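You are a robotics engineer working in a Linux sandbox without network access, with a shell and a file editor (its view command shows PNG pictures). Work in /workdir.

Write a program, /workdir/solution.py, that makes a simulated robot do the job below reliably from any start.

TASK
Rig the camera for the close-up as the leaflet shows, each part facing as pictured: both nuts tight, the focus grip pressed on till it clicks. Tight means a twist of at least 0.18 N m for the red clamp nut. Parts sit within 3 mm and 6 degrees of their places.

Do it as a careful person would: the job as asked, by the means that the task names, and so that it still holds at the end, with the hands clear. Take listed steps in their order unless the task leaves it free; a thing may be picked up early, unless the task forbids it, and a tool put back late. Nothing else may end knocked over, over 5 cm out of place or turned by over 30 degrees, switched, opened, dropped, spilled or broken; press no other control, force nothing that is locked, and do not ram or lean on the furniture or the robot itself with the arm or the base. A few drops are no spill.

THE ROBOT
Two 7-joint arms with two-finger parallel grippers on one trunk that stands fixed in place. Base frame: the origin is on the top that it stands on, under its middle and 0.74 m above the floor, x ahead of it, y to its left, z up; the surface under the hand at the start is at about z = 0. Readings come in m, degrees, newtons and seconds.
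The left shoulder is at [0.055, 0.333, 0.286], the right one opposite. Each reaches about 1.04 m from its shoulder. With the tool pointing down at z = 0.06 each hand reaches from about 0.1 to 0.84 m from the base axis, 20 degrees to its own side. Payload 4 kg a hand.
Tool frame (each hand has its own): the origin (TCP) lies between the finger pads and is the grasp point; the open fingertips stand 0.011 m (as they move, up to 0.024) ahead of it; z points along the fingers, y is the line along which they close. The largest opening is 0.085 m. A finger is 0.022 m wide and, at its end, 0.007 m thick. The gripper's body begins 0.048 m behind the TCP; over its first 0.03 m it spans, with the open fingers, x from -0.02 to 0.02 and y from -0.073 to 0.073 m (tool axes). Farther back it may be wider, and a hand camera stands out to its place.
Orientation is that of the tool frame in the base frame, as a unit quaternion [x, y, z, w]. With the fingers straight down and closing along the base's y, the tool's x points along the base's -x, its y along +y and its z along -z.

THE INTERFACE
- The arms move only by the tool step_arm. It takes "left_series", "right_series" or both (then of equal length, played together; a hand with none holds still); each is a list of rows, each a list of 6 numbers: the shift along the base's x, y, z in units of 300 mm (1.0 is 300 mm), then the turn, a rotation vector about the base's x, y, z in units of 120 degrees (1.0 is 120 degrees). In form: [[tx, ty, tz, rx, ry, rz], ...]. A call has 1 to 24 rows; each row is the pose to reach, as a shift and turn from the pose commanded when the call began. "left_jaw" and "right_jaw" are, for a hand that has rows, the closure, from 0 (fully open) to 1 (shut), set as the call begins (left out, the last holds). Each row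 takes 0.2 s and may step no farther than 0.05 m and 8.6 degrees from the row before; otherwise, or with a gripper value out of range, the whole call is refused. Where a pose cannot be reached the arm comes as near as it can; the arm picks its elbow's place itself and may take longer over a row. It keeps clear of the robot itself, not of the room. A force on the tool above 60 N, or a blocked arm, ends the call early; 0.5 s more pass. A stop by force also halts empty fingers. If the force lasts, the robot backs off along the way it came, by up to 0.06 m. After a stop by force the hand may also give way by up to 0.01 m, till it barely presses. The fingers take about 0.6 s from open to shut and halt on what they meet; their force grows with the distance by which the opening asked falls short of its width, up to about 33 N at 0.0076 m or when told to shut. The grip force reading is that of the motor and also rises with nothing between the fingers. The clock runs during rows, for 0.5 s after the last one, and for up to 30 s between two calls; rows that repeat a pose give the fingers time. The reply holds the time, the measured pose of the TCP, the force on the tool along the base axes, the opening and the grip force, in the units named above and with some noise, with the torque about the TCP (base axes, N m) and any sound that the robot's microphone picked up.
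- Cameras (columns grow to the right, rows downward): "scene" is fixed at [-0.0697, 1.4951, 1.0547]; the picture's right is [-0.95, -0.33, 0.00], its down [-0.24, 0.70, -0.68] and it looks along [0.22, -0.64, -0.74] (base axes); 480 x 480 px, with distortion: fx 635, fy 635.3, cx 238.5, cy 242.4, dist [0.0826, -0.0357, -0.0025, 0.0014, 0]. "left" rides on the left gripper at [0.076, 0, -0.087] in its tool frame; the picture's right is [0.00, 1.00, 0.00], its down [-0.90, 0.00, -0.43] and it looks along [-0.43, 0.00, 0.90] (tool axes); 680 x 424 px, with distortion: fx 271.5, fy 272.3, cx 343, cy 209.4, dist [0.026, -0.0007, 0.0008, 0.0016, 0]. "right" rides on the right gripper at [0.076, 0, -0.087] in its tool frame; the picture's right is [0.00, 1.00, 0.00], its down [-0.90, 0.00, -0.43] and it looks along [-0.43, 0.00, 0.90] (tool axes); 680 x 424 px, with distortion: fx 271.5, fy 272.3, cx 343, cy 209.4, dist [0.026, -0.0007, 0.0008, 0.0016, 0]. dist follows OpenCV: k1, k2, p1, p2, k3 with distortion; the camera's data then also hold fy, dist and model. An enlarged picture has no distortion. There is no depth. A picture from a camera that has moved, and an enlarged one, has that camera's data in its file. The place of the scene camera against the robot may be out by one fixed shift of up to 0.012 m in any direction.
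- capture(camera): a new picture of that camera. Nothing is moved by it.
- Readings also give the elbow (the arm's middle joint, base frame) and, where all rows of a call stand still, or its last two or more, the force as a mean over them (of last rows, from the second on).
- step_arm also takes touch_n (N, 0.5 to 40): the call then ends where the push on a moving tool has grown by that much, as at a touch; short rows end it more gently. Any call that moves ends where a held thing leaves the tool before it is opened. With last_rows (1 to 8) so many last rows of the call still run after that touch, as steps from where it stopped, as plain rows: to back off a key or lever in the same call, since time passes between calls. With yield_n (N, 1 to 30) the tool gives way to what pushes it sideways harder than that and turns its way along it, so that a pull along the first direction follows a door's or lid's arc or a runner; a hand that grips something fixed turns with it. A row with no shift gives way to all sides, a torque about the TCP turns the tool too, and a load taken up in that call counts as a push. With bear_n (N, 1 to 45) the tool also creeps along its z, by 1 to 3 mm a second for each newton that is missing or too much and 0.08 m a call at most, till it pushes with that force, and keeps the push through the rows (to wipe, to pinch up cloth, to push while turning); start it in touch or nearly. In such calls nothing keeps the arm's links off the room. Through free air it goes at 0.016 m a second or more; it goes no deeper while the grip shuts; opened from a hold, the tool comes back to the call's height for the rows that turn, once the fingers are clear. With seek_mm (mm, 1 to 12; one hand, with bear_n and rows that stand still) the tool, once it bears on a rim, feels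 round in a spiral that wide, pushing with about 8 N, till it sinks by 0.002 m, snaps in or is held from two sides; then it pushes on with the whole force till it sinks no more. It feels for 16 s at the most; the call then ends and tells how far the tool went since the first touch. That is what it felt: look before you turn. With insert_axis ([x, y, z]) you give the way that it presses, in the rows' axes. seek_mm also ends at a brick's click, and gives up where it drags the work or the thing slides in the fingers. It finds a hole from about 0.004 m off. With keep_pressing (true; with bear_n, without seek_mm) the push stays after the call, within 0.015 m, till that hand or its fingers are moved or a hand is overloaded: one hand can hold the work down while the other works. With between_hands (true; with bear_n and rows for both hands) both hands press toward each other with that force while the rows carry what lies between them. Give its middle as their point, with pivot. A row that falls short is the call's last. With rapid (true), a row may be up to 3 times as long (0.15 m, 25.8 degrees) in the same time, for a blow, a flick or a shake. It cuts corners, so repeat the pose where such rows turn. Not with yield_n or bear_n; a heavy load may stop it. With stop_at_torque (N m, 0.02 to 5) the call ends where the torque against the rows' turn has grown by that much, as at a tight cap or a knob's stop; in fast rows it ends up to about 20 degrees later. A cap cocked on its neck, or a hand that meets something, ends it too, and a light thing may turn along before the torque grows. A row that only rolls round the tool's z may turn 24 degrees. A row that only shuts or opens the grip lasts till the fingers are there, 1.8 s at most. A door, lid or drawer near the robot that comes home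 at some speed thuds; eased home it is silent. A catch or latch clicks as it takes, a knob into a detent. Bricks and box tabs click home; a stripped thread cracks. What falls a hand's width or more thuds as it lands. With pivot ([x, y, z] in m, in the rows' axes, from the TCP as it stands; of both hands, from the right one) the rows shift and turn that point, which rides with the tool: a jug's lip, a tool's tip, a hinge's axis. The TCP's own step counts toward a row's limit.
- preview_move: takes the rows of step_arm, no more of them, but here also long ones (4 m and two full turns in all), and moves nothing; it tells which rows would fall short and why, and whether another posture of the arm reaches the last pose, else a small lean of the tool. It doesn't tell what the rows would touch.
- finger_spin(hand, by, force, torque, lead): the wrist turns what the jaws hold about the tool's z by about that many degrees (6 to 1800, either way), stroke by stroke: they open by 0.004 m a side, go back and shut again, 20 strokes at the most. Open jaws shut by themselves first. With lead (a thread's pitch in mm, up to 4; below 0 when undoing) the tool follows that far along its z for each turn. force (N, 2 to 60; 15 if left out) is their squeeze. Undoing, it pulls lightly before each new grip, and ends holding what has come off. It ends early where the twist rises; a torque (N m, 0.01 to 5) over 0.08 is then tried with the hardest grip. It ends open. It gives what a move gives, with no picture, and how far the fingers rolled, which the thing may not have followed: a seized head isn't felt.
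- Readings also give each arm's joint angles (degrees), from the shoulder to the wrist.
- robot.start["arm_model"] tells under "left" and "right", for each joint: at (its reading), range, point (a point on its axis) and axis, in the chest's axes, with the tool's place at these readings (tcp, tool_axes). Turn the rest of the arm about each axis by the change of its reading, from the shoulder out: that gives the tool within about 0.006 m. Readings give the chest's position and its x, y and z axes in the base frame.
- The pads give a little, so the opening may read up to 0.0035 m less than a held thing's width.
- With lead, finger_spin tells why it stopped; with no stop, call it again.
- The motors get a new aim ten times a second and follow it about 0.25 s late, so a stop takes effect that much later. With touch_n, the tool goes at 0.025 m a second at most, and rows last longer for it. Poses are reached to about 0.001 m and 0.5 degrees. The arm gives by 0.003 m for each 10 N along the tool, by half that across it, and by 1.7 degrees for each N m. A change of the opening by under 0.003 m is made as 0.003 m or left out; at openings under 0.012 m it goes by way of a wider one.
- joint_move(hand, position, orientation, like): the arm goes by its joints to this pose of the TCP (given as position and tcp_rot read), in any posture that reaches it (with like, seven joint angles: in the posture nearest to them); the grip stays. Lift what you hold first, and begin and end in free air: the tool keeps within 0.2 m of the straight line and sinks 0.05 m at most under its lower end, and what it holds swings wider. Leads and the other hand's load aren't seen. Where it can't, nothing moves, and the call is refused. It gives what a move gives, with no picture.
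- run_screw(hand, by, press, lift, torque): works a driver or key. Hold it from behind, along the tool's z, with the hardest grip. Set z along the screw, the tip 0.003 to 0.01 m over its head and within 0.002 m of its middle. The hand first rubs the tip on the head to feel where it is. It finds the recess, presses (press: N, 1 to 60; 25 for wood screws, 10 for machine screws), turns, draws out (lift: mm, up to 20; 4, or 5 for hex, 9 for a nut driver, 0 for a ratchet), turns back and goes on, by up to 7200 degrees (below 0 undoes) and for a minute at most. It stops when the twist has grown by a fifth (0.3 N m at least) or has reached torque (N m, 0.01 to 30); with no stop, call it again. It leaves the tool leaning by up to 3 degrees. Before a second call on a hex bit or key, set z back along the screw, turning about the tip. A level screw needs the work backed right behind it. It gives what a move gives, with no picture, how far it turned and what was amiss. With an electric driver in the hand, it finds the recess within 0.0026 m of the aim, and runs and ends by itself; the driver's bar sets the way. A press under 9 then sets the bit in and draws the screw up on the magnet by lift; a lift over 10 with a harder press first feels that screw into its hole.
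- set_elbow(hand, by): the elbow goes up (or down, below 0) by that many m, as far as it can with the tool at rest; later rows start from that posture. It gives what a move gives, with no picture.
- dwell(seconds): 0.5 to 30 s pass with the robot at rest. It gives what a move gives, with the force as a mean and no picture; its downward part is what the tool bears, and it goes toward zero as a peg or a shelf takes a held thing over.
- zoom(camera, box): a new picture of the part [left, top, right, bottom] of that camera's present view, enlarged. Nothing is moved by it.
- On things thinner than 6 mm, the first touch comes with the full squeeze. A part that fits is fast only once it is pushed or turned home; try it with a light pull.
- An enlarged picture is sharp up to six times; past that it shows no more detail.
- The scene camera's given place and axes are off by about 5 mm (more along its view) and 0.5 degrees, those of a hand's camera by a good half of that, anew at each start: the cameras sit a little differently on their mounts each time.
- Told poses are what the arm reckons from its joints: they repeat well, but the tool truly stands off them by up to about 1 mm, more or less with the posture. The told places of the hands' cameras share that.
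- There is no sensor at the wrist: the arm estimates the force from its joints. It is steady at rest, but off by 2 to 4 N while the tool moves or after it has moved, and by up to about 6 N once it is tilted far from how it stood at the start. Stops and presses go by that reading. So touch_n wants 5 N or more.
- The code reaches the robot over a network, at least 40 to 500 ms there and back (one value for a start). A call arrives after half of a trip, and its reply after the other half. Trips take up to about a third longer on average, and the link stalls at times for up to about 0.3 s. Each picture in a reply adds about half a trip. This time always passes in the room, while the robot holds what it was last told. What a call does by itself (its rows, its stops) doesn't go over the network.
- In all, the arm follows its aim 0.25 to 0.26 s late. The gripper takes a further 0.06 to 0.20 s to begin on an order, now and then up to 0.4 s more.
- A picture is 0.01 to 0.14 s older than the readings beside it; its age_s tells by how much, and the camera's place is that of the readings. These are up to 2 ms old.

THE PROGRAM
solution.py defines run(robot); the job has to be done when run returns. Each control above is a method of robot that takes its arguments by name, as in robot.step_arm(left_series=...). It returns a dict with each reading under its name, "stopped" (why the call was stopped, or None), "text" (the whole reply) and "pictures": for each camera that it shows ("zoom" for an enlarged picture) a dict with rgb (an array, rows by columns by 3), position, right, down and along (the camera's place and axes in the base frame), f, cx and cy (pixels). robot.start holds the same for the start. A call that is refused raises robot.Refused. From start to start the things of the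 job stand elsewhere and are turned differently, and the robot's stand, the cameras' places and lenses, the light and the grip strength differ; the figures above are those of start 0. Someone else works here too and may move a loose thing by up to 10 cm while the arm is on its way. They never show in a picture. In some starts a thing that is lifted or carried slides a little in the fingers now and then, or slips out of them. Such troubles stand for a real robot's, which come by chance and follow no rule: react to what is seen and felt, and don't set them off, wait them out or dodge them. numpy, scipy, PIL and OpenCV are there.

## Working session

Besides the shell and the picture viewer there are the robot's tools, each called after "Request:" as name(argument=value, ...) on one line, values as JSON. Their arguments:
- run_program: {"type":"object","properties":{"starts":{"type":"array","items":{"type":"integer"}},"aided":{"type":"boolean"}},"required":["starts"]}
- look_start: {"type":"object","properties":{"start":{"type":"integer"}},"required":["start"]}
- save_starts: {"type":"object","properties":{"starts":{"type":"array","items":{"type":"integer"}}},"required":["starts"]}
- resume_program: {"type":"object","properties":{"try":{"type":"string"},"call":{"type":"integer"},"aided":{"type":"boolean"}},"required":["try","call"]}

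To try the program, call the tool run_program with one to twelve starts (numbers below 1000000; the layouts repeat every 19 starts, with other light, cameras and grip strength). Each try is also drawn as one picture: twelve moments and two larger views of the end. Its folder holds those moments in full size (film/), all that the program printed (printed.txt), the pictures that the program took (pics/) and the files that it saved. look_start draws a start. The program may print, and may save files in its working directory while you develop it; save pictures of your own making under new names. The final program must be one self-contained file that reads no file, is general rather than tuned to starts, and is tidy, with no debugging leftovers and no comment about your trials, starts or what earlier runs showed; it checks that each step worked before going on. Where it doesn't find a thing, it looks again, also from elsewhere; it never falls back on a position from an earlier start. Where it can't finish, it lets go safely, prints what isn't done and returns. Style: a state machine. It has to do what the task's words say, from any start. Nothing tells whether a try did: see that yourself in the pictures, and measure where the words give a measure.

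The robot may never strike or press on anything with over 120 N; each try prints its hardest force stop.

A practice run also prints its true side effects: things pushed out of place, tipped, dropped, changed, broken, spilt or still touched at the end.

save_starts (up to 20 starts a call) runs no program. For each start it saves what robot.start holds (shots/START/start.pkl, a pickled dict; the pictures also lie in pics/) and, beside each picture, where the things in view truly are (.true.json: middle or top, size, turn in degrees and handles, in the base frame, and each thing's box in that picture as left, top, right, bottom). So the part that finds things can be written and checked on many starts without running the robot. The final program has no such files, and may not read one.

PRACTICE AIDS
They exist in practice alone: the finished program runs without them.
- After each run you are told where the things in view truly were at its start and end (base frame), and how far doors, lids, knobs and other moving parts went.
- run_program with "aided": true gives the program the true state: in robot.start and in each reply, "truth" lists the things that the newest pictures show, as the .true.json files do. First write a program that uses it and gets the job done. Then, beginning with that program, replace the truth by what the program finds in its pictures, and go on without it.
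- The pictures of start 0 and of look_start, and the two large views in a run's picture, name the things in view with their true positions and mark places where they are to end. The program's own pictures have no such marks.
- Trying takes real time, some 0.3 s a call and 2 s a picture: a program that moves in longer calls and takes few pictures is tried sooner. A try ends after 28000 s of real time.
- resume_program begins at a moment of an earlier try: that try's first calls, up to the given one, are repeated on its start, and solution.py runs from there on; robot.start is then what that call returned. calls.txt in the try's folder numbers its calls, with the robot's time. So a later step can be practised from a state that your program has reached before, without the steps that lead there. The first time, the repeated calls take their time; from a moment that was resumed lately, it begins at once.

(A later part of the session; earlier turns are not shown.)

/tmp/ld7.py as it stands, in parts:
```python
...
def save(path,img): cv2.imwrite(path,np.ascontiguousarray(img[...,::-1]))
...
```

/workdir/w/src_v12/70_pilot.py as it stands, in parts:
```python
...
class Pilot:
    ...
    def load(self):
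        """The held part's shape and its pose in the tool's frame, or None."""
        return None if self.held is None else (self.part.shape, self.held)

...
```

Request:
run_program(starts=[151,152,153,154,162,163,164,165,166,167,168,207])

```text
start 151: the program ran to its end; ended at 1532 s after 614 calls; force stops 0; side effects: none; picture: runs/035_start151/film.png
truly, at the start (base frame, m): camera sled middle [0.352, 0.61, 0.032], turned -90.0 degrees; carbon rod middle [0.453, 0.61, 0.013], turned -90.0 degrees; rod clamp middle [0.243, 0.723, 0.006], turned -162.0 degrees; carbon rod middle [0.498, 0.61, 0.013], turned -90.0 degrees; rod clamp middle [0.189, 0.406, 0.006], turned 38.0 degrees; film camera middle [0.112, 0.888, 0.041], turned 41.0 degrees; macro lens middle [0.136, 0.636, 0.025], turned 100.0 degrees; filter hood middle [0.471, 0.872, 0.039], turned -81.0 degrees; orange lens filter middle [0.485, 0.41, 0.047], turned -90.0 degrees; green lens filter middle [0.485, 0.37, 0.047], turned -90.0 degrees; memory cartridge middle [0.485, 0.29, 0.022], turned -90.0 degrees; camera battery middle [0.301, 0.937, 0.025], turned -44.0 degrees; accessory bar middle [0.052, 0.497, 0.013], turned 87.0 degrees; little monitor middle [0.352, 0.274, 0.026], turned -157.0 degrees; camera microphone middle [0.234, 0.584, 0.021], turned 37.0 degrees; camera floodlight middle [0.2, 0.279, 0.023], turned 73.0 degrees
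truly, at the end (base frame, m): camera sled middle [0.352, 0.61, 0.032], turned -90.0 degrees; carbon rod middle [0.399, 0.61, 0.03], turned 90.0 degrees; rod clamp middle [0.369, 0.744, 0.043], turned 89.0 degrees; carbon rod middle [0.34, 0.611, 0.03], turned 90.0 degrees; rod clamp middle [0.369, 0.476, 0.043], turned 90.0 degrees; film camera middle [0.37, 0.655, 0.081], turned -90.0 degrees; macro lens middle [0.37, 0.593, 0.077], turned -90.0 degrees; filter hood middle [0.369, 0.53, 0.077], turned 90.0 degrees; orange lens filter middle [0.369, 0.543, 0.093], turned -90.0 degrees; green lens filter middle [0.37, 0.518, 0.093], turned -90.0 degrees; memory cartridge middle [0.37, 0.661, 0.114], turned -90.0 degrees; camera battery middle [0.369, 0.68, 0.107], turned 90.0 degrees; accessory bar middle [0.37, 0.64, 0.125], turned -90.0 degrees; little monitor middle [0.31, 0.64, 0.152], turned -90.0 degrees; camera microphone middle [0.37, 0.638, 0.147], turned -90.0 degrees; camera floodlight middle [0.43, 0.636, 0.149], turned -90.0 degrees
grasp: the left arm stopped: stopped in row 4 (left hand): the held thing left the tool; the commanded pose is now the measured one
the camera is rigged

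start 152: the program ran to its end; ended at 1442 s after 540 calls; force stops 0; side effects: none; picture: runs/035_start152/film.png
truly, at the start (base frame, m): camera sled middle [0.352, 0.66, 0.032], turned -90.0 degrees; carbon rod middle [0.453, 0.66, 0.013], turned -90.0 degrees; rod clamp middle [0.14, 0.715, 0.006], turned 139.0 degrees; carbon rod middle [0.498, 0.66, 0.013], turned -90.0 degrees; rod clamp middle [0.151, 0.609, 0.006], turned -65.0 degrees; film camera middle [0.108, 0.906, 0.041], turned -152.0 degrees; macro lens middle [0.433, 0.883, 0.025], turned -126.0 degrees; filter hood middle [0.414, 0.985, 0.039], turned -9.0 degrees; orange lens filter middle [0.485, 0.46, 0.047], turned -90.0 degrees; green lens filter middle [0.485, 0.42, 0.047], turned -90.0 degrees; memory cartridge middle [0.485, 0.34, 0.022], turned -90.0 degrees; camera battery middle [0.166, 1.007, 0.025], turned 154.0 degrees; accessory bar middle [0.386, 0.401, 0.013], turned 168.0 degrees; little monitor middle [0.166, 0.488, 0.026], turned -73.0 degrees; camera microphone middle [0.249, 0.507, 0.021], turned -88.0 degrees; camera floodlight middle [0.242, 0.283, 0.023], turned -171.0 degrees
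truly, at the end (base frame, m): camera sled middle [0.352, 0.66, 0.032], turned -90.0 degrees; carbon rod middle [0.4, 0.659, 0.03], turned 90.0 degrees; rod clamp middle [0.37, 0.794, 0.043], turned -90.0 degrees; carbon rod middle [0.34, 0.66, 0.03], turned -90.0 degrees; rod clamp middle [0.37, 0.526, 0.043], turned 90.0 degrees; film camera middle [0.37, 0.704, 0.081], turned -90.0 degrees; macro lens middle [0.37, 0.643, 0.077], turned -90.0 degrees; filter hood middle [0.371, 0.58, 0.077], turned -90.0 degrees; orange lens filter middle [0.371, 0.592, 0.093], turned -90.0 degrees; green lens filter middle [0.371, 0.568, 0.093], turned -90.0 degrees; memory cartridge middle [0.37, 0.711, 0.114], turned -89.0 degrees; camera battery middle [0.369, 0.73, 0.107], turned -90.0 degrees; accessory bar middle [0.369, 0.689, 0.125], turned -91.0 degrees; little monitor middle [0.309, 0.69, 0.152], turned -90.0 degrees; camera microphone middle [0.37, 0.687, 0.147], turned -91.0 degrees; camera floodlight middle [0.429, 0.684, 0.149], turned -92.0 degrees
the camera is rigged

start 153: the program ran to its end; ended at 1550 s after 601 calls; force stops 0; side effects: none; picture: runs/035_start153/film.png
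truly, at the start (base frame, m): camera sled middle [0.352, 0.06, 0.032], turned -90.0 degrees; carbon rod middle [0.453, 0.06, 0.013], turned -90.0 degrees; rod clamp middle [0.058, 0.102, 0.006], turned 39.0 degrees; carbon rod middle [0.498, 0.06, 0.013], turned -90.0 degrees; rod clamp middle [0.069, -0.096, 0.006], turned 170.0 degrees; film camera middle [0.181, 0.351, 0.041], turned -74.0 degrees; macro lens middle [0.293, 0.295, 0.029], turned -97.0 degrees; filter hood middle [0.405, 0.283, 0.039], turned -160.0 degrees; orange lens filter middle [0.485, -0.14, 0.047], turned -90.0 degrees; green lens filter middle [0.485, -0.18, 0.047], turned -90.0 degrees; memory cartridge middle [0.485, -0.26, 0.022], turned -90.0 degrees; camera battery middle [0.228, 0.233, 0.025], turned -4.0 degrees; accessory bar middle [0.3, -0.185, 0.013], turned -83.0 degrees; little monitor middle [0.17, 0.106, 0.026], turned -81.0 degrees; camera microphone middle [0.186, -0.12, 0.021], turned -155.0 degrees; camera floodlight middle [0.389, -0.287, 0.023], turned 12.0 degrees
truly, at the end (base frame, m): camera sled middle [0.352, 0.06, 0.032], turned -90.0 degrees; carbon rod middle [0.4, 0.061, 0.03], turned 90.0 degrees; rod clamp middle [0.37, 0.194, 0.043], turned -91.0 degrees; carbon rod middle [0.34, 0.06, 0.03], turned -90.0 degrees; rod clamp middle [0.37, -0.074, 0.043], turned -90.0 degrees; film camera middle [0.37, 0.105, 0.081], turned -90.0 degrees; macro lens middle [0.371, 0.043, 0.077], turned -90.0 degrees; filter hood middle [0.37, -0.019, 0.077], turned 90.0 degrees; orange lens filter middle [0.369, -0.007, 0.093], turned -90.0 degrees; green lens filter middle [0.37, -0.032, 0.093], turned -90.0 degrees; memory cartridge middle [0.37, 0.11, 0.114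], turned -89.0 degrees; camera battery middle [0.37, 0.131, 0.107], turned -90.0 degrees; accessory bar middle [0.37, 0.09, 0.125], turned 90.0 degrees; little monitor middle [0.311, 0.089, 0.152], turned -90.0 degrees; camera microphone middle [0.371, 0.088, 0.147], turned -90.0 degrees; camera floodlight middle [0.431, 0.085, 0.149], turned -89.0 degrees
grasp: the fingers met something on their way to the clamp
carry: the left arm stopped: stopped in row 8 (left hand): the held thing left the tool; the commanded pose is now the measured one
the camera is rigged

start 154: the program ran to its end; ended at 1682 s after 616 calls; force stops 0; side effects: none; picture: runs/035_start154/film.png
truly, at the start (base frame, m): camera sled middle [0.352, 0.56, 0.032], turned -90.0 degrees; carbon rod middle [0.453, 0.56, 0.013], turned -90.0 degrees; rod clamp middle [0.168, 0.692, 0.006], turned -16.0 degrees; carbon rod middle [0.498, 0.56, 0.013], turned -90.0 degrees; rod clamp middle [0.379, 0.268, 0.006], turned 97.0 degrees; film camera middle [0.158, 0.81, 0.041], turned 113.0 degrees; macro lens middle [0.412, 0.831, 0.025], turned 101.0 degrees; filter hood middle [0.62, 0.898, 0.039], turned 162.0 degrees; orange lens filter middle [0.485, 0.36, 0.047], turned -90.0 degrees; green lens filter middle [0.485, 0.32, 0.047], turned -90.0 degrees; memory cartridge middle [0.485, 0.24, 0.022], turned -90.0 degrees; camera battery middle [0.555, 0.819, 0.025], turned -144.0 degrees; accessory bar middle [0.288, 0.333, 0.013], turned -92.0 degrees; little monitor middle [0.077, 0.465, 0.026], turned 78.0 degrees; camera microphone middle [0.245, 0.455, 0.021], turned 85.0 degrees; camera floodlight middle [0.391, 0.191, 0.023], turned 73.0 degrees
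truly, at the end (base frame, m): camera sled middle [0.352, 0.56, 0.032], turned -90.0 degrees; carbon rod middle [0.4, 0.56, 0.03], turned 90.0 degrees; rod clamp middle [0.37, 0.694, 0.043], turned 90.0 degrees; carbon rod middle [0.34, 0.56, 0.03], turned -90.0 degrees; rod clamp middle [0.369, 0.425, 0.043], turned 89.0 degrees; film camera middle [0.37, 0.605, 0.081], turned -90.0 degrees; macro lens middle [0.37, 0.543, 0.077], turned -90.0 degrees; filter hood middle [0.37, 0.479, 0.077], turned -90.0 degrees; orange lens filter middle [0.37, 0.491, 0.093], turned -90.0 degrees; green lens filter middle [0.37, 0.468, 0.093], turned -90.0 degrees; memory cartridge middle [0.37, 0.61, 0.114], turned -89.0 degrees; camera battery middle [0.37, 0.63, 0.107], turned 90.0 degrees; accessory bar middle [0.37, 0.589, 0.125], turned 90.0 degrees; little monitor middle [0.309, 0.589, 0.152], turned -90.0 degrees; camera microphone middle [0.37, 0.587, 0.147], turned -91.0 degrees; camera floodlight middle [0.43, 0.584, 0.149], turned -90.0 degrees
the camera is rigged

start 162: the program ran to its end; ended at 1676 s after 675 calls; force stops 0; side effects: none; picture: runs/035_start162/film.png
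truly, at the start (base frame, m): camera sled middle [0.352, 0.16, 0.032], turned -90.0 degrees; carbon rod middle [0.453, 0.16, 0.013], turned -90.0 degrees; rod clamp middle [0.15, 0.18, 0.006], turned 119.0 degrees; carbon rod middle [0.498, 0.16, 0.013], turned -90.0 degrees; rod clamp middle [0.155, -0.111, 0.006], turned -153.0 degrees; film camera middle [0.209, 0.434, 0.041], turned -90.0 degrees; macro lens middle [0.314, 0.426, 0.029], turned -75.0 degrees; filter hood middle [0.449, 0.436, 0.039], turned -108.0 degrees; orange lens filter middle [0.485, -0.04, 0.047], turned -90.0 degrees; green lens filter middle [0.485, -0.08, 0.047], turned -90.0 degrees; memory cartridge middle [0.485, -0.16, 0.022], turned -90.0 degrees; camera battery middle [0.546, 0.504, 0.025], turned -49.0 degrees; accessory bar middle [0.347, -0.041, 0.013], turned -93.0 degrees; little monitor middle [0.367, -0.214, 0.026], turned -142.0 degrees; camera microphone middle [0.247, -0.202, 0.021], turned 159.0 degrees; camera floodlight middle [0.371, -0.113, 0.023], turned -1.0 degrees
truly, at the end (base frame, m): camera sled middle [0.352, 0.16, 0.032], turned -90.0 degrees; carbon rod middle [0.4, 0.16, 0.03], turned -90.0 degrees; rod clamp middle [0.37, 0.026, 0.043], turned 89.0 degrees; carbon rod middle [0.34, 0.16, 0.03], turned -90.0 degrees; rod clamp middle [0.37, 0.294, 0.043], turned -90.0 degrees; film camera middle [0.37, 0.205, 0.081], turned -89.0 degrees; macro lens middle [0.371, 0.143, 0.077], turned -89.0 degrees; filter hood middle [0.37, 0.081, 0.077], turned 90.0 degrees; orange lens filter middle [0.371, 0.092, 0.093], turned -90.0 degrees; green lens filter middle [0.371, 0.069, 0.093], turned -90.0 degrees; memory cartridge middle [0.37, 0.211, 0.114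], turned -88.0 degrees; camera battery middle [0.37, 0.231, 0.107], turned 91.0 degrees; accessory bar middle [0.37, 0.19, 0.125], turned -89.0 degrees; little monitor middle [0.311, 0.189, 0.152], turned -89.0 degrees; camera microphone middle [0.37, 0.188, 0.147], turned -90.0 degrees; camera floodlight middle [0.431, 0.186, 0.149], turned -89.0 degrees
grasp: the left arm stopped: stopped in row 5 (left hand): the held thing left the tool; the commanded pose is now the measured one
grasp: the fingers did not close on the clamp
inspect: the clamp is not where it was
the camera is rigged

start 163: the program ran to its end; ended at 2231 s after 834 calls; force stops 0; side effects: none; picture: runs/035_start163/film.png
truly, at the start (base frame, m): camera sled middle [0.316, 0.247, 0.032], turned -97.0 degrees; carbon rod middle [0.453, 0.26, 0.013], turned -90.0 degrees; rod clamp middle [0.296, 0.594, 0.006], turned 142.0 degrees; carbon rod middle [0.498, 0.26, 0.013], turned -90.0 degrees; rod clamp middle [0.322, -0.089, 0.006], turned -96.0 degrees; film camera middle [0.166, 0.553, 0.041], turned 85.0 degrees; macro lens middle [0.163, 0.431, 0.025], turned -132.0 degrees; filter hood middle [0.457, 0.501, 0.039], turned 106.0 degrees; orange lens filter middle [0.485, 0.06, 0.047], turned -90.0 degrees; green lens filter middle [0.485, 0.02, 0.047], turned -90.0 degrees; memory cartridge middle [0.485, -0.06, 0.022], turned -90.0 degrees; camera battery middle [0.384, 0.584, 0.025], turned 57.0 degrees; accessory bar middle [0.335, 0.046, 0.013], turned -93.0 degrees; little monitor middle [0.171, 0.007, 0.026], turned 162.0 degrees; camera microphone middle [0.148, 0.229, 0.021], turned -129.0 degrees; camera floodlight middle [0.636, -0.063,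 0.023], turned 158.0 degrees
truly, at the end (base frame, m): camera sled middle [0.315, 0.247, 0.032], turned -97.0 degrees; carbon rod middle [0.363, 0.241, 0.03], turned -97.0 degrees; rod clamp middle [0.318, 0.112, 0.043], turned -97.0 degrees; carbon rod middle [0.304, 0.248, 0.03], turned -97.0 degrees; rod clamp middle [0.348, 0.379, 0.043], turned -97.0 degrees; film camera middle [0.339, 0.289, 0.081], turned -97.0 degrees; macro lens middle [0.332, 0.228, 0.077], turned -97.0 degrees; filter hood middle [0.324, 0.166, 0.077], turned 84.0 degrees; orange lens filter middle [0.325, 0.178, 0.093], turned -96.0 degrees; green lens filter middle [0.322, 0.154, 0.093], turned -96.0 degrees; memory cartridge middle [0.339, 0.296, 0.114], turned -96.0 degrees; camera battery middle [0.342, 0.315, 0.107], turned -96.0 degrees; accessory bar middle [0.337, 0.274, 0.125], turned -96.0 degrees; little monitor middle [0.277, 0.281, 0.152], turned -96.0 degrees; camera microphone middle [0.337, 0.272, 0.147], turned -97.0 degrees; camera floodlight middle [0.396, 0.264, 0.149], turned -96.0 degrees
examine: the clamp sits askew
grasp: the fingers did not close on the clamp
the camera is rigged

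start 164: the program ran to its end; ended at 1767 s after 668 calls; force stops 0; side effects: none; picture: runs/035_start164/film.png
truly, at the start (base frame, m): camera sled middle [0.352, 0.16, 0.032], turned -90.0 degrees; carbon rod middle [0.453, 0.16, 0.013], turned -90.0 degrees; rod clamp middle [0.196, 0.32, 0.006], turned 8.0 degrees; carbon rod middle [0.498, 0.16, 0.013], turned -90.0 degrees; rod clamp middle [0.109, 0.057, 0.006], turned -100.0 degrees; film camera middle [0.092, 0.19, 0.041], turned 85.0 degrees; filter hood middle [0.478, 0.427, 0.039], turned -75.0 degrees; orange lens filter middle [0.485, -0.04, 0.047], turned -90.0 degrees; green lens filter middle [0.485, -0.08, 0.047], turned -90.0 degrees; memory cartridge middle [0.485, -0.16, 0.022], turned -90.0 degrees; camera battery middle [0.547, 0.512, 0.025], turned 82.0 degrees; accessory bar middle [0.327, -0.075, 0.013], turned -105.0 degrees; little monitor middle [0.084, -0.072, 0.026], turned -167.0 degrees; camera microphone middle [0.344, -0.169, 0.021], turned -175.0 degrees; camera floodlight middle [0.561, -0.172, 0.023], turned 167.0 degrees; white diffuser middle [0.485, -0.12, 0.034], turned -90.0 degrees
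truly, at the end (base frame, m): camera sled middle [0.352, 0.16, 0.032], turned -90.0 degrees; carbon rod middle [0.4, 0.16, 0.03], turned -90.0 degrees; rod clamp middle [0.37, 0.026, 0.043], turned -90.0 degrees; carbon rod middle [0.339, 0.161, 0.03], turned -90.0 degrees; rod clamp middle [0.37, 0.295, 0.043], turned 89.0 degrees; film camera middle [0.37, 0.205, 0.081], turned -90.0 degrees; macro lens middle [0.369, 0.143, 0.077], turned -91.0 degrees; filter hood middle [0.37, 0.08, 0.077], turned 90.0 degrees; orange lens filter middle [0.37, 0.091, 0.093], turned -90.0 degrees; green lens filter middle [0.37, 0.068, 0.093], turned -90.0 degrees; memory cartridge middle [0.37, 0.211, 0.114], turned -91.0 degrees; camera battery middle [0.37, 0.23, 0.107], turned -90.0 degrees; accessory bar middle [0.37, 0.189, 0.125], turned -90.0 degrees; little monitor middle [0.31, 0.19, 0.152], turned -90.0 degrees; camera microphone middle [0.369, 0.188, 0.147], turned -90.0 degrees; camera floodlight middle [0.429, 0.184, 0.149], turned -91.0 degrees
grasp: the left arm stopped: stopped in row 6 (left hand): the held thing left the tool; the commanded pose is now the measured one
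grasp: the fingers did not close on the floodlight
inspect: the floodlight is not where it was
carry: the left arm stopped: stopped in row 2 (left hand): the held thing left the tool; the commanded pose is now the measured one
the camera is rigged

start 165: the program ran to its end; ended at 1548 s after 613 calls; force stops 0; side effects: none; picture: runs/035_start165/film.png
truly, at the start (base frame, m): camera sled middle [0.352, 0.06, 0.032], turned -90.0 degrees; carbon rod middle [0.453, 0.06, 0.013], turned -90.0 degrees; rod clamp middle [0.085, 0.24, 0.006], turned -91.0 degrees; carbon rod middle [0.498, 0.06, 0.013], turned -90.0 degrees; rod clamp middle [0.153, -0.122, 0.006], turned -86.0 degrees; film camera middle [0.229, 0.371, 0.041], turned 179.0 degrees; macro lens middle [0.347, 0.296, 0.029], turned -96.0 degrees; filter hood middle [0.447, 0.31, 0.039], turned -122.0 degrees; orange lens filter middle [0.485, -0.14, 0.047], turned -90.0 degrees; green lens filter middle [0.485, -0.18, 0.047], turned -90.0 degrees; memory cartridge middle [0.485, -0.26, 0.022], turned -90.0 degrees; camera battery middle [0.551, 0.397, 0.025], turned 164.0 degrees; accessory bar middle [0.316, -0.131, 0.013], turned -87.0 degrees; camera microphone middle [0.351, -0.292, 0.021], turned -72.0 degrees; camera floodlight middle [0.372, -0.204, 0.023], turned -57.0 degrees; white diffuser middle [0.485, -0.22, 0.034], turned -90.0 degrees
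truly, at the end (base frame, m): camera sled middle [0.352, 0.06, 0.032], turned -90.0 degrees; carbon rod middle [0.4, 0.059, 0.03], turned 90.0 degrees; rod clamp middle [0.37, -0.074, 0.043], turned 89.0 degrees; carbon rod middle [0.341, 0.06, 0.03], turned -90.0 degrees; rod clamp middle [0.37, 0.194, 0.043], turned -90.0 degrees; film camera middle [0.371, 0.105, 0.081], turned -90.0 degrees; macro lens middle [0.371, 0.043, 0.077], turned -90.0 degrees; filter hood middle [0.371, -0.02, 0.077], turned 90.0 degrees; orange lens filter middle [0.371, -0.009, 0.093], turned -90.0 degrees; green lens filter middle [0.371, -0.032, 0.093], turned -90.0 degrees; memory cartridge middle [0.371, 0.11, 0.114], turned -90.0 degrees; camera battery middle [0.371, 0.129, 0.107], turned -90.0 degrees; accessory bar middle [0.371, 0.089, 0.125], turned 90.0 degrees; little monitor middle [0.311, 0.088, 0.152], turned -90.0 degrees; camera microphone middle [0.371, 0.086, 0.147], turned -90.0 degrees; camera floodlight middle [0.431, 0.084, 0.149], turned -91.0 degrees
grasp: the right arm stopped: stopped in row 5 (right hand): the held thing left the tool; the commanded pose is now the measured one
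the camera is rigged

start 166: the program ran to its end; ended at 1424 s after 572 calls; force stops 0; side effects: none; picture: runs/035_start166/film.png
truly, at the start (base frame, m): camera sled middle [0.352, 0.16, 0.032], turned -90.0 degrees; carbon rod middle [0.453, 0.16, 0.013], turned -90.0 degrees; rod clamp middle [0.178, 0.129, 0.006], turned -15.0 degrees; carbon rod middle [0.498, 0.16, 0.013], turned -90.0 degrees; rod clamp middle [0.152, 0.021, 0.006], turned 116.0 degrees; film camera middle [0.114, 0.459, 0.041], turned -75.0 degrees; macro lens middle [0.222, 0.486, 0.025], turned 24.0 degrees; filter hood middle [0.451, 0.459, 0.039], turned 29.0 degrees; orange lens filter middle [0.485, -0.04, 0.047], turned -90.0 degrees; green lens filter middle [0.485, -0.08, 0.047], turned -90.0 degrees; memory cartridge middle [0.485, -0.16, 0.022], turned -90.0 degrees; camera battery middle [0.34, 0.492, 0.025], turned -164.0 degrees; accessory bar middle [0.309, -0.055, 0.013], turned 86.0 degrees; little monitor middle [0.053, -0.126, 0.026], turned 73.0 degrees; camera microphone middle [0.394, -0.114, 0.021], turned -17.0 degrees; camera floodlight middle [0.343, -0.205, 0.023], turned -160.0 degrees
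truly, at the end (base frame, m): camera sled middle [0.352, 0.16, 0.032], turned -90.0 degrees; carbon rod middle [0.401, 0.16, 0.03], turned -90.0 degrees; rod clamp middle [0.371, 0.026, 0.043], turned 90.0 degrees; carbon rod middle [0.341, 0.16, 0.03], turned -90.0 degrees; rod clamp middle [0.37, 0.295, 0.043], turned 90.0 degrees; film camera middle [0.37, 0.205, 0.081], turned -90.0 degrees; macro lens middle [0.37, 0.144, 0.077], turned -90.0 degrees; filter hood middle [0.371, 0.081, 0.077], turned 91.0 degrees; orange lens filter middle [0.37, 0.093, 0.093], turned -89.0 degrees; green lens filter middle [0.371, 0.069, 0.093], turned -89.0 degrees; memory cartridge middle [0.371, 0.211, 0.114], turned -90.0 degrees; camera battery middle [0.37, 0.231, 0.107], turned -90.0 degrees; accessory bar middle [0.37, 0.19, 0.125], turned 89.0 degrees; little monitor middle [0.31, 0.191, 0.152], turned -90.0 degrees; camera microphone middle [0.37, 0.188, 0.147], turned -91.0 degrees; camera floodlight middle [0.43, 0.185, 0.149], turned -91.0 degrees
grasp: the fingers did not close on the nut
the camera is rigged

start 167: the program ran to its end; ended at 1576 s after 598 calls; force stops 0; side effects: none; picture: runs/035_start167/film.png
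truly, at the start (base frame, m): camera sled middle [0.322, 0.34, 0.032], turned 88.0 degrees; carbon rod middle [0.441, 0.364, 0.013], turned -92.0 degrees; rod clamp middle [0.303, 0.544, 0.006], turned 86.0 degrees; carbon rod middle [0.486, 0.363, 0.013], turned -92.0 degrees; rod clamp middle [0.17, 0.183, 0.006], turned -134.0 degrees; film camera middle [0.232, 0.681, 0.041], turned 108.0 degrees; macro lens middle [0.325, 0.702, 0.025], turned 165.0 degrees; filter hood middle [0.483, 0.641, 0.039], turned 12.0 degrees; orange lens filter middle [0.485, 0.16, 0.047], turned -90.0 degrees; green lens filter middle [0.485, 0.12, 0.047], turned -90.0 degrees; memory cartridge middle [0.485, 0.04, 0.022], turned -90.0 degrees; camera battery middle [0.11, 0.572, 0.025], turned 126.0 degrees; accessory bar middle [0.342, 0.148, 0.013], turned -90.0 degrees; camera microphone middle [0.243, 0.036, 0.021], turned -14.0 degrees; camera floodlight middle [0.347, 0.087, 0.023], turned -109.0 degrees; white diffuser middle [0.485, 0.08, 0.034], turned -90.0 degrees
truly, at the end (base frame, m): camera sled middle [0.322, 0.339, 0.032], turned 88.0 degrees; carbon rod middle [0.335, 0.339, 0.03], turned -92.0 degrees; rod clamp middle [0.309, 0.474, 0.043], turned 88.0 degrees; carbon rod middle [0.275, 0.341, 0.03], turned -92.0 degrees; rod clamp middle [0.299, 0.206, 0.043], turned -93.0 degrees; film camera middle [0.302, 0.295, 0.081], turned 88.0 degrees; macro lens middle [0.305, 0.357, 0.077], turned 88.0 degrees; filter hood middle [0.307, 0.419, 0.077], turned -92.0 degrees; orange lens filter middle [0.307, 0.407, 0.093], turned -92.0 degrees; green lens filter middle [0.306, 0.431, 0.093], turned -92.0 degrees; memory cartridge middle [0.303, 0.289, 0.114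], turned -92.0 degrees; camera battery middle [0.302, 0.269, 0.107], turned 88.0 degrees; accessory bar middle [0.303, 0.31, 0.125], turned -92.0 degrees; little monitor middle [0.363, 0.307, 0.152], turned 87.0 degrees; camera microphone middle [0.302, 0.312, 0.147], turned 87.0 degrees; camera floodlight middle [0.242, 0.317, 0.149], turned 88.0 degrees
the camera is rigged

start 168: the program ran to its end; ended at 1553 s after 650 calls; force stops 0; side effects: none; picture: runs/035_start168/film.png
truly, at the start (base frame, m): camera sled middle [0.352, 0.26, 0.032], turned -90.0 degrees; carbon rod middle [0.453, 0.26, 0.013], turned -90.0 degrees; rod clamp middle [0.213, 0.35, 0.006], turned 98.0 degrees; carbon rod middle [0.498, 0.26, 0.013], turned -90.0 degrees; rod clamp middle [0.4, -0.055, 0.006], turned 164.0 degrees; macro lens middle [0.362, 0.592, 0.025], turned 67.0 degrees; filter hood middle [0.579, 0.529, 0.039], turned -128.0 degrees; orange lens filter middle [0.485, 0.06, 0.047], turned -90.0 degrees; green lens filter middle [0.485, 0.02, 0.047], turned -90.0 degrees; memory cartridge middle [0.485, -0.06, 0.022], turned -90.0 degrees; camera battery middle [0.467, 0.59, 0.025], turned 73.0 degrees; accessory bar middle [0.348, 0.066, 0.013], turned -94.0 degrees; little monitor middle [0.198, 0.028, 0.026], turned 153.0 degrees; camera microphone middle [0.274, -0.043, 0.021], turned -152.0 degrees; camera floodlight middle [0.287, -0.125, 0.023], turned -173.0 degrees; white diffuser middle [0.485, -0.02, 0.034], turned -90.0 degrees
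truly, at the end (base frame, m): camera sled middle [0.352, 0.26, 0.032], turned -90.0 degrees; carbon rod middle [0.401, 0.261, 0.03], turned -90.0 degrees; rod clamp middle [0.37, 0.126, 0.043], turned -90.0 degrees; carbon rod middle [0.341, 0.261, 0.03], turned -90.0 degrees; rod clamp middle [0.37, 0.394, 0.043], turned 89.0 degrees; film camera middle [0.37, 0.305, 0.081], turned -90.0 degrees; macro lens middle [0.371, 0.243, 0.077], turned -90.0 degrees; filter hood middle [0.37, 0.18, 0.077], turned 90.0 degrees; orange lens filter middle [0.371, 0.191, 0.093], turned -90.0 degrees; green lens filter middle [0.37, 0.167, 0.093], turned -90.0 degrees; memory cartridge middle [0.37, 0.311, 0.114], turned -89.0 degrees; camera battery middle [0.37, 0.33, 0.107], turned -89.0 degrees; accessory bar middle [0.371, 0.289, 0.125], turned 91.0 degrees; little monitor middle [0.311, 0.288, 0.152], turned -90.0 degrees; camera microphone middle [0.371, 0.287, 0.147], turned -89.0 degrees; camera floodlight middle [0.431, 0.285, 0.149], turned -89.0 degrees
the camera is rigged

start 207: the program ran to its end; ended at 1763 s after 676 calls; force stops 0; side effects: none; picture: runs/035_start207/film.png
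truly, at the start (base frame, m): camera sled middle [0.352, 0.06, 0.032], turned -90.0 degrees; carbon rod middle [0.453, 0.06, 0.013], turned -90.0 degrees; rod clamp middle [0.243, 0.152, 0.006], turned -8.0 degrees; carbon rod middle [0.498, 0.06, 0.013], turned -90.0 degrees; rod clamp middle [0.186, 0.051, 0.006], turned 175.0 degrees; film camera middle [0.158, 0.267, 0.041], turned 82.0 degrees; macro lens middle [0.172, 0.403, 0.025], turned -19.0 degrees; filter hood middle [0.456, 0.265, 0.039], turned -91.0 degrees; orange lens filter middle [0.485, -0.14, 0.047], turned -90.0 degrees; green lens filter middle [0.485, -0.18, 0.047], turned -90.0 degrees; memory cartridge middle [0.485, -0.26, 0.022], turned -90.0 degrees; camera battery middle [0.42, 0.399, 0.025], turned 100.0 degrees; accessory bar middle [0.249, -0.112, 0.013], turned 176.0 degrees; little monitor middle [0.399, -0.241, 0.026], turned -159.0 degrees; camera microphone middle [0.311, -0.282, 0.021], turned 45.0 degrees; camera floodlight middle [0.593, -0.247, 0.023], turned 158.0 degrees
truly, at the end (base frame, m): camera sled middle [0.352, 0.06, 0.032], turned -90.0 degrees; carbon rod middle [0.4, 0.06, 0.03], turned 90.0 degrees; rod clamp middle [0.37, 0.194, 0.043], turned 89.0 degrees; carbon rod middle [0.34, 0.06, 0.03], turned -90.0 degrees; rod clamp middle [0.37, -0.074, 0.043], turned -90.0 degrees; film camera middle [0.37, 0.105, 0.081], turned -90.0 degrees; macro lens middle [0.37, 0.043, 0.077], turned -90.0 degrees; filter hood middle [0.37, -0.02, 0.077], turned 90.0 degrees; orange lens filter middle [0.37, -0.008, 0.093], turned -90.0 degrees; green lens filter middle [0.369, -0.033, 0.093], turned -90.0 degrees; memory cartridge middle [0.37, 0.111, 0.114],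 turned -90.0 degrees; camera battery middle [0.37, 0.129, 0.107], turned -90.0 degrees; accessory bar middle [0.37, 0.089, 0.125], turned -90.0 degrees; little monitor middle [0.31, 0.089, 0.152], turned -90.0 degrees; camera microphone middle [0.37, 0.087, 0.147], turned -90.0 degrees; camera floodlight middle [0.43, 0.084, 0.149], turned -92.0 degrees
settle: the grip has turned in the hand
the camera is rigged
```

```bash
cd /workdir && cmp solution.py w/final_v12.py && echo same && ls runs | grep 035 && cat w/mp.py && ls runs/035_start163 && ls runs/035_start163/pics | sort -n | tail -20 && ls runs/035_start163/film
```

```text
same
035_start151
035_start152
035_start153
035_start154
035_start162
035_start163
035_start164
035_start165
035_start166
035_start167
035_start168
035_start207
import sys,glob
from PIL import Image, ImageDraw
# mp.py RUN cols cell n1 n2 ... : labelled montage of a run's own pictures
run=sys.argv[1]; cols=int(sys.argv[2]); cell=int(sys.argv[3]); ns=sys.argv[4:]
h=int(cell*0.72)
W=Image.new('RGB',(cell*cols,h*((len(ns)+cols-1)//cols)))
for j,n in enumerate(ns):
    i=Image.open(glob.glob(f'/workdir/runs/{run}/pics/{int(n):03d}_*.png')[0]).convert('RGB'); s=min(cell/i.width,h/i.height)
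    i=i.resize((int(i.width*s),int(i.height*s)),Image.LANCZOS); ImageDraw.Draw(i).text((3,3),n,fill=(255,0,255))
    W.paste(i,((j%cols)*cell,(j//cols)*h))
W.save('/tmp/m.png')
calls.txt
film
film.png
pics
printed.txt
solution.py
874_zoom.json
874_zoom.png
877_zoom.json
877_zoom.png
879_zoom.json
879_zoom.png
881_zoom.json
881_zoom.png
884_zoom.json
884_zoom.png
886_zoom.json
886_zoom.png
888_zoom.json
888_zoom.png
891_zoom.json
891_zoom.png
893_zoom.json
893_zoom.png
895_zoom.json
895_zoom.png
00_0s.png
01_56s.png
02_95s.png
03_200s.png
04_293s.png
05_455s.png
06_682s.png
07_1082s.png
08_1270s.png
09_1562s.png
10_1827s.png
11_2231s.png
```

```bash
cd /workdir && for d in runs/035_start*; do [ -d $d ] || continue; echo "== $d"; grep -iE "nut|grip|diffuser|rigged|click" $d/printed.txt | tail -12; done
```

```text
== runs/035_start151
the camera is rigged
== runs/035_start152
the camera is rigged
== runs/035_start153
the camera is rigged
== runs/035_start154
the camera is rigged
== runs/035_start162
the camera is rigged
== runs/035_start163
the camera is rigged
== runs/035_start164
the camera is rigged
== runs/035_start165
the camera is rigged
== runs/035_start166
grasp: the fingers did not close on the nut
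the camera is rigged
== runs/035_start167
the camera is rigged
== runs/035_start168
the camera is rigged
== runs/035_start207
settle: the grip has turned in the hand
the camera is rigged
```

View /workdir/runs/035_start163/film.png

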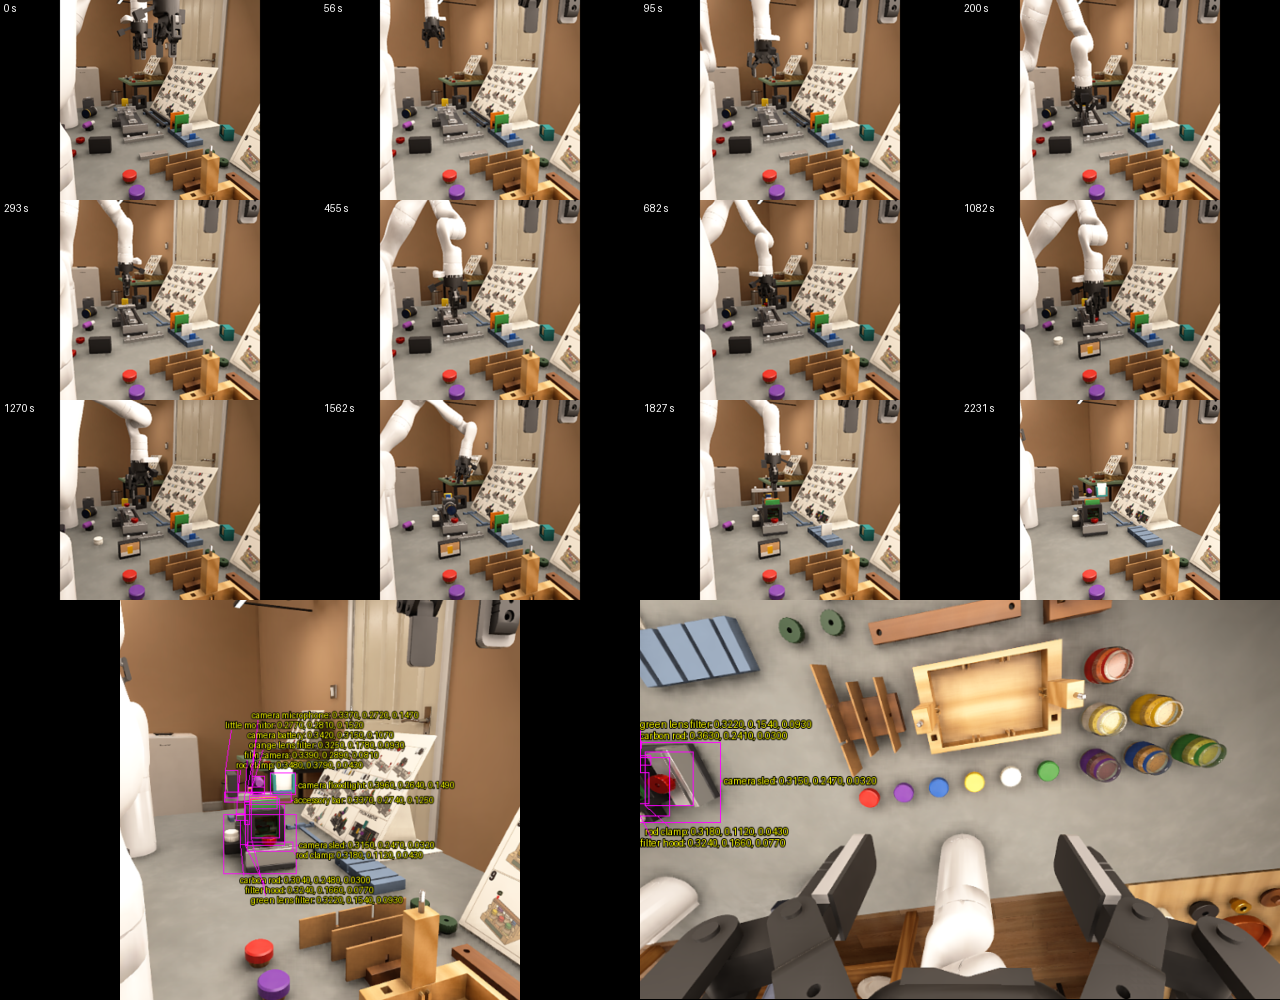

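```bash
cd /workdir && python3 w/mp.py 035_start163 4 450 874 877 879 881 884 886 888 891 893 895 && cat runs/035_start163/printed.txt && tail -40 runs/035_start163/calls.txt | cut -c1-200
```

```text
examine: the clamp sits askew
grasp: the fingers did not close on the clamp
the camera is rigged
795 2127.7 s step_arm
796 2128.1 s zoom
797 2132.1 s step_arm
798 2132.5 s zoom
799 2139.3 s step_arm
800 2141.1 s step_arm
801 2141.6 s zoom
802 2145.4 s step_arm
803 2145.8 s zoom
804 2150.0 s step_arm
805 2150.4 s zoom
806 2157.3 s step_arm
807 2160.4 s step_arm
808 2160.8 s zoom
809 2164.8 s step_arm
810 2165.2 s zoom
811 2169.2 s step_arm
812 2169.6 s zoom
813 2176.4 s step_arm
814 2178.2 s step_arm
815 2178.6 s zoom
816 2182.4 s step_arm
817 2182.9 s zoom
818 2187.1 s step_arm
819 2187.6 s zoom
820 2194.6 s step_arm
821 2197.5 s step_arm
822 2197.9 s zoom
823 2201.9 s step_arm
824 2202.2 s zoom
825 2206.2 s step_arm
826 2206.7 s zoom
827 2213.5 s step_arm
828 2215.3 s step_arm
829 2215.7 s zoom
830 2219.5 s step_arm
831 2219.9 s zoom
832 2224.2 s step_arm
833 2224.6 s zoom
834 2231.0 s step_arm
```

View /tmp/m.png

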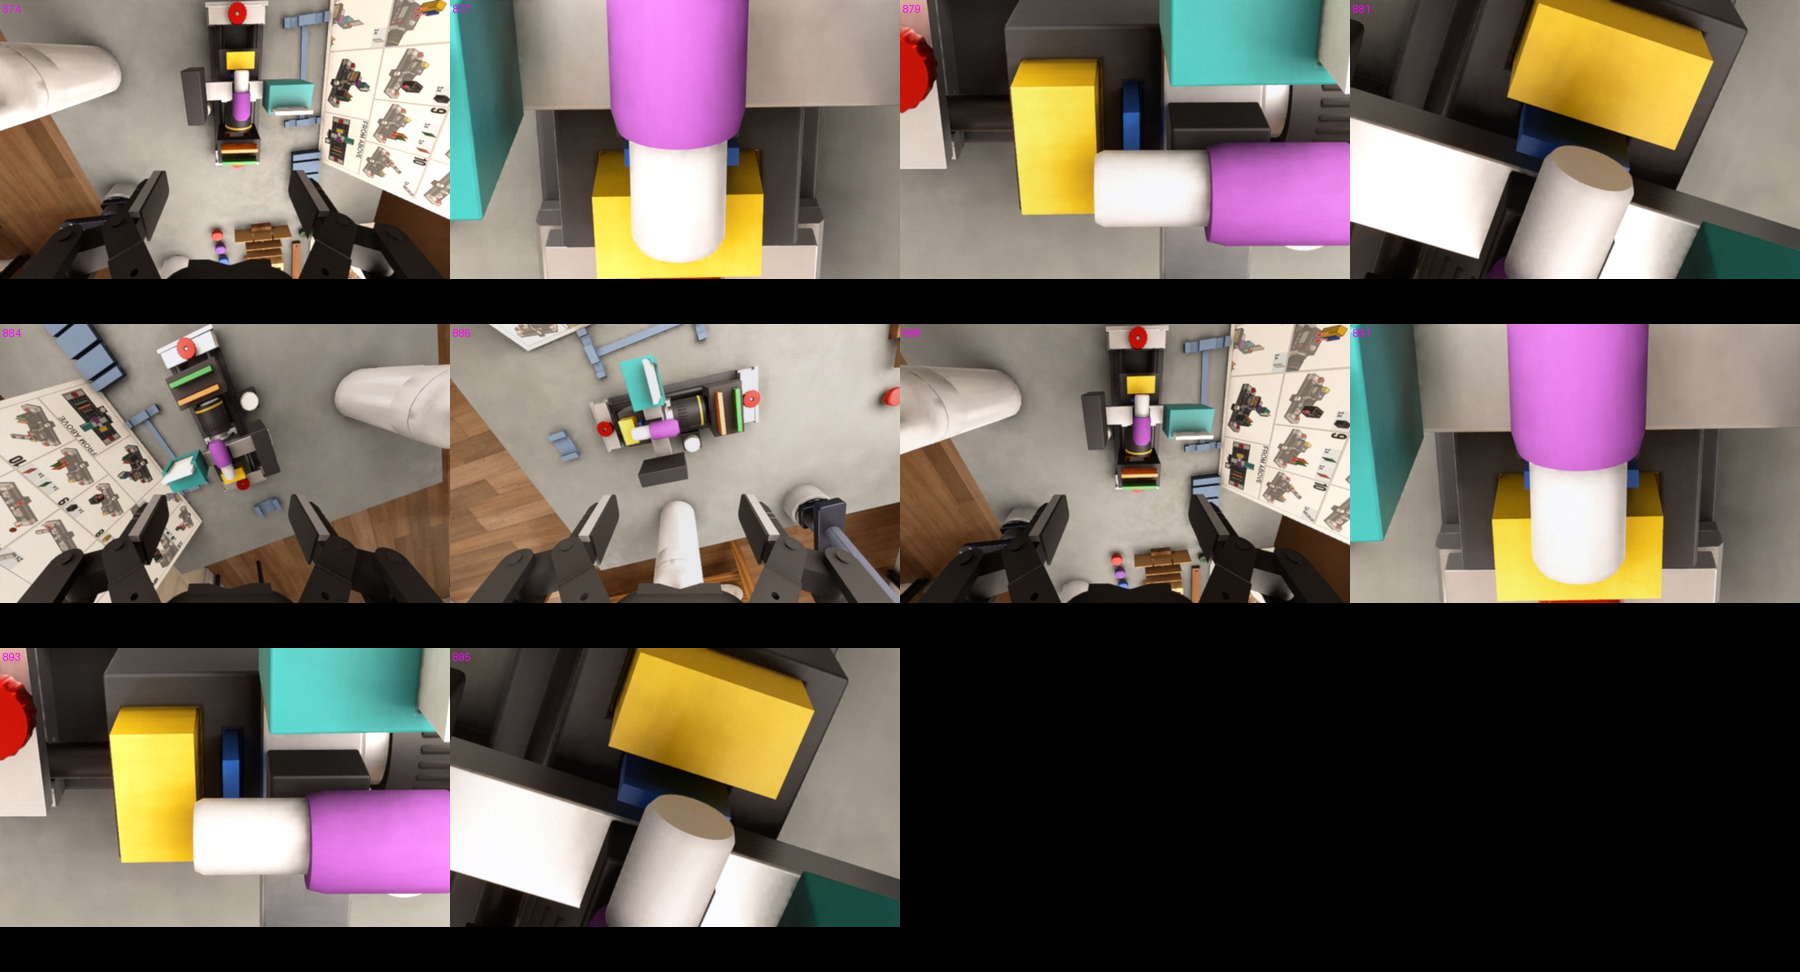

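```bash
cd /workdir && cat > w/endviews.py <<'EOF'
import sys,glob,json,os
import numpy as np
from PIL import Image, ImageDraw
starts=sys.argv[2:]
cell=440
W=Image.new('RGB',(cell*4,cell*((len(starts)+1)//2)))
for k,s in enumerate(starts):
    d=f'/workdir/runs/035_start{s}/pics'
    js=sorted(glob.glob(d+'/*_zoom.json'),key=lambda p:int(os.path.basename(p).split('_')[0]))
    wide=[]
    for p in js[::-1][:25]:
        c=json.load(open(p))
        im=Image.open(p[:-5]+'.png')
        if im.width/c['f']>1.5: wide.append((p,c,im))
        if len(wide)==3: break
    for j,(p,c,im) in enumerate(wide[1:3]):
        im=im.convert('RGB'); w,h=im.size
        side=int(h*0.68)
        x0=int(w/2-side/2); y0=0
        t=im.crop((x0,y0,x0+side,y0+side)).resize((cell,cell),Image.LANCZOS)
        ImageDraw.Draw(t).text((3,3),f'{s} '+os.path.basename(p)[:-5],fill=(255,0,255))
        W.paste(t,(((k%2)*2+j)*cell,(k//2)*cell))
W.save(sys.argv[1])
EOF
python3 w/endviews.py /tmp/e1.png 151 152 153 154 162 163; python3 w/endviews.py /tmp/e2.png 164 165 166 167 168 207
```

```text
(no output)
```

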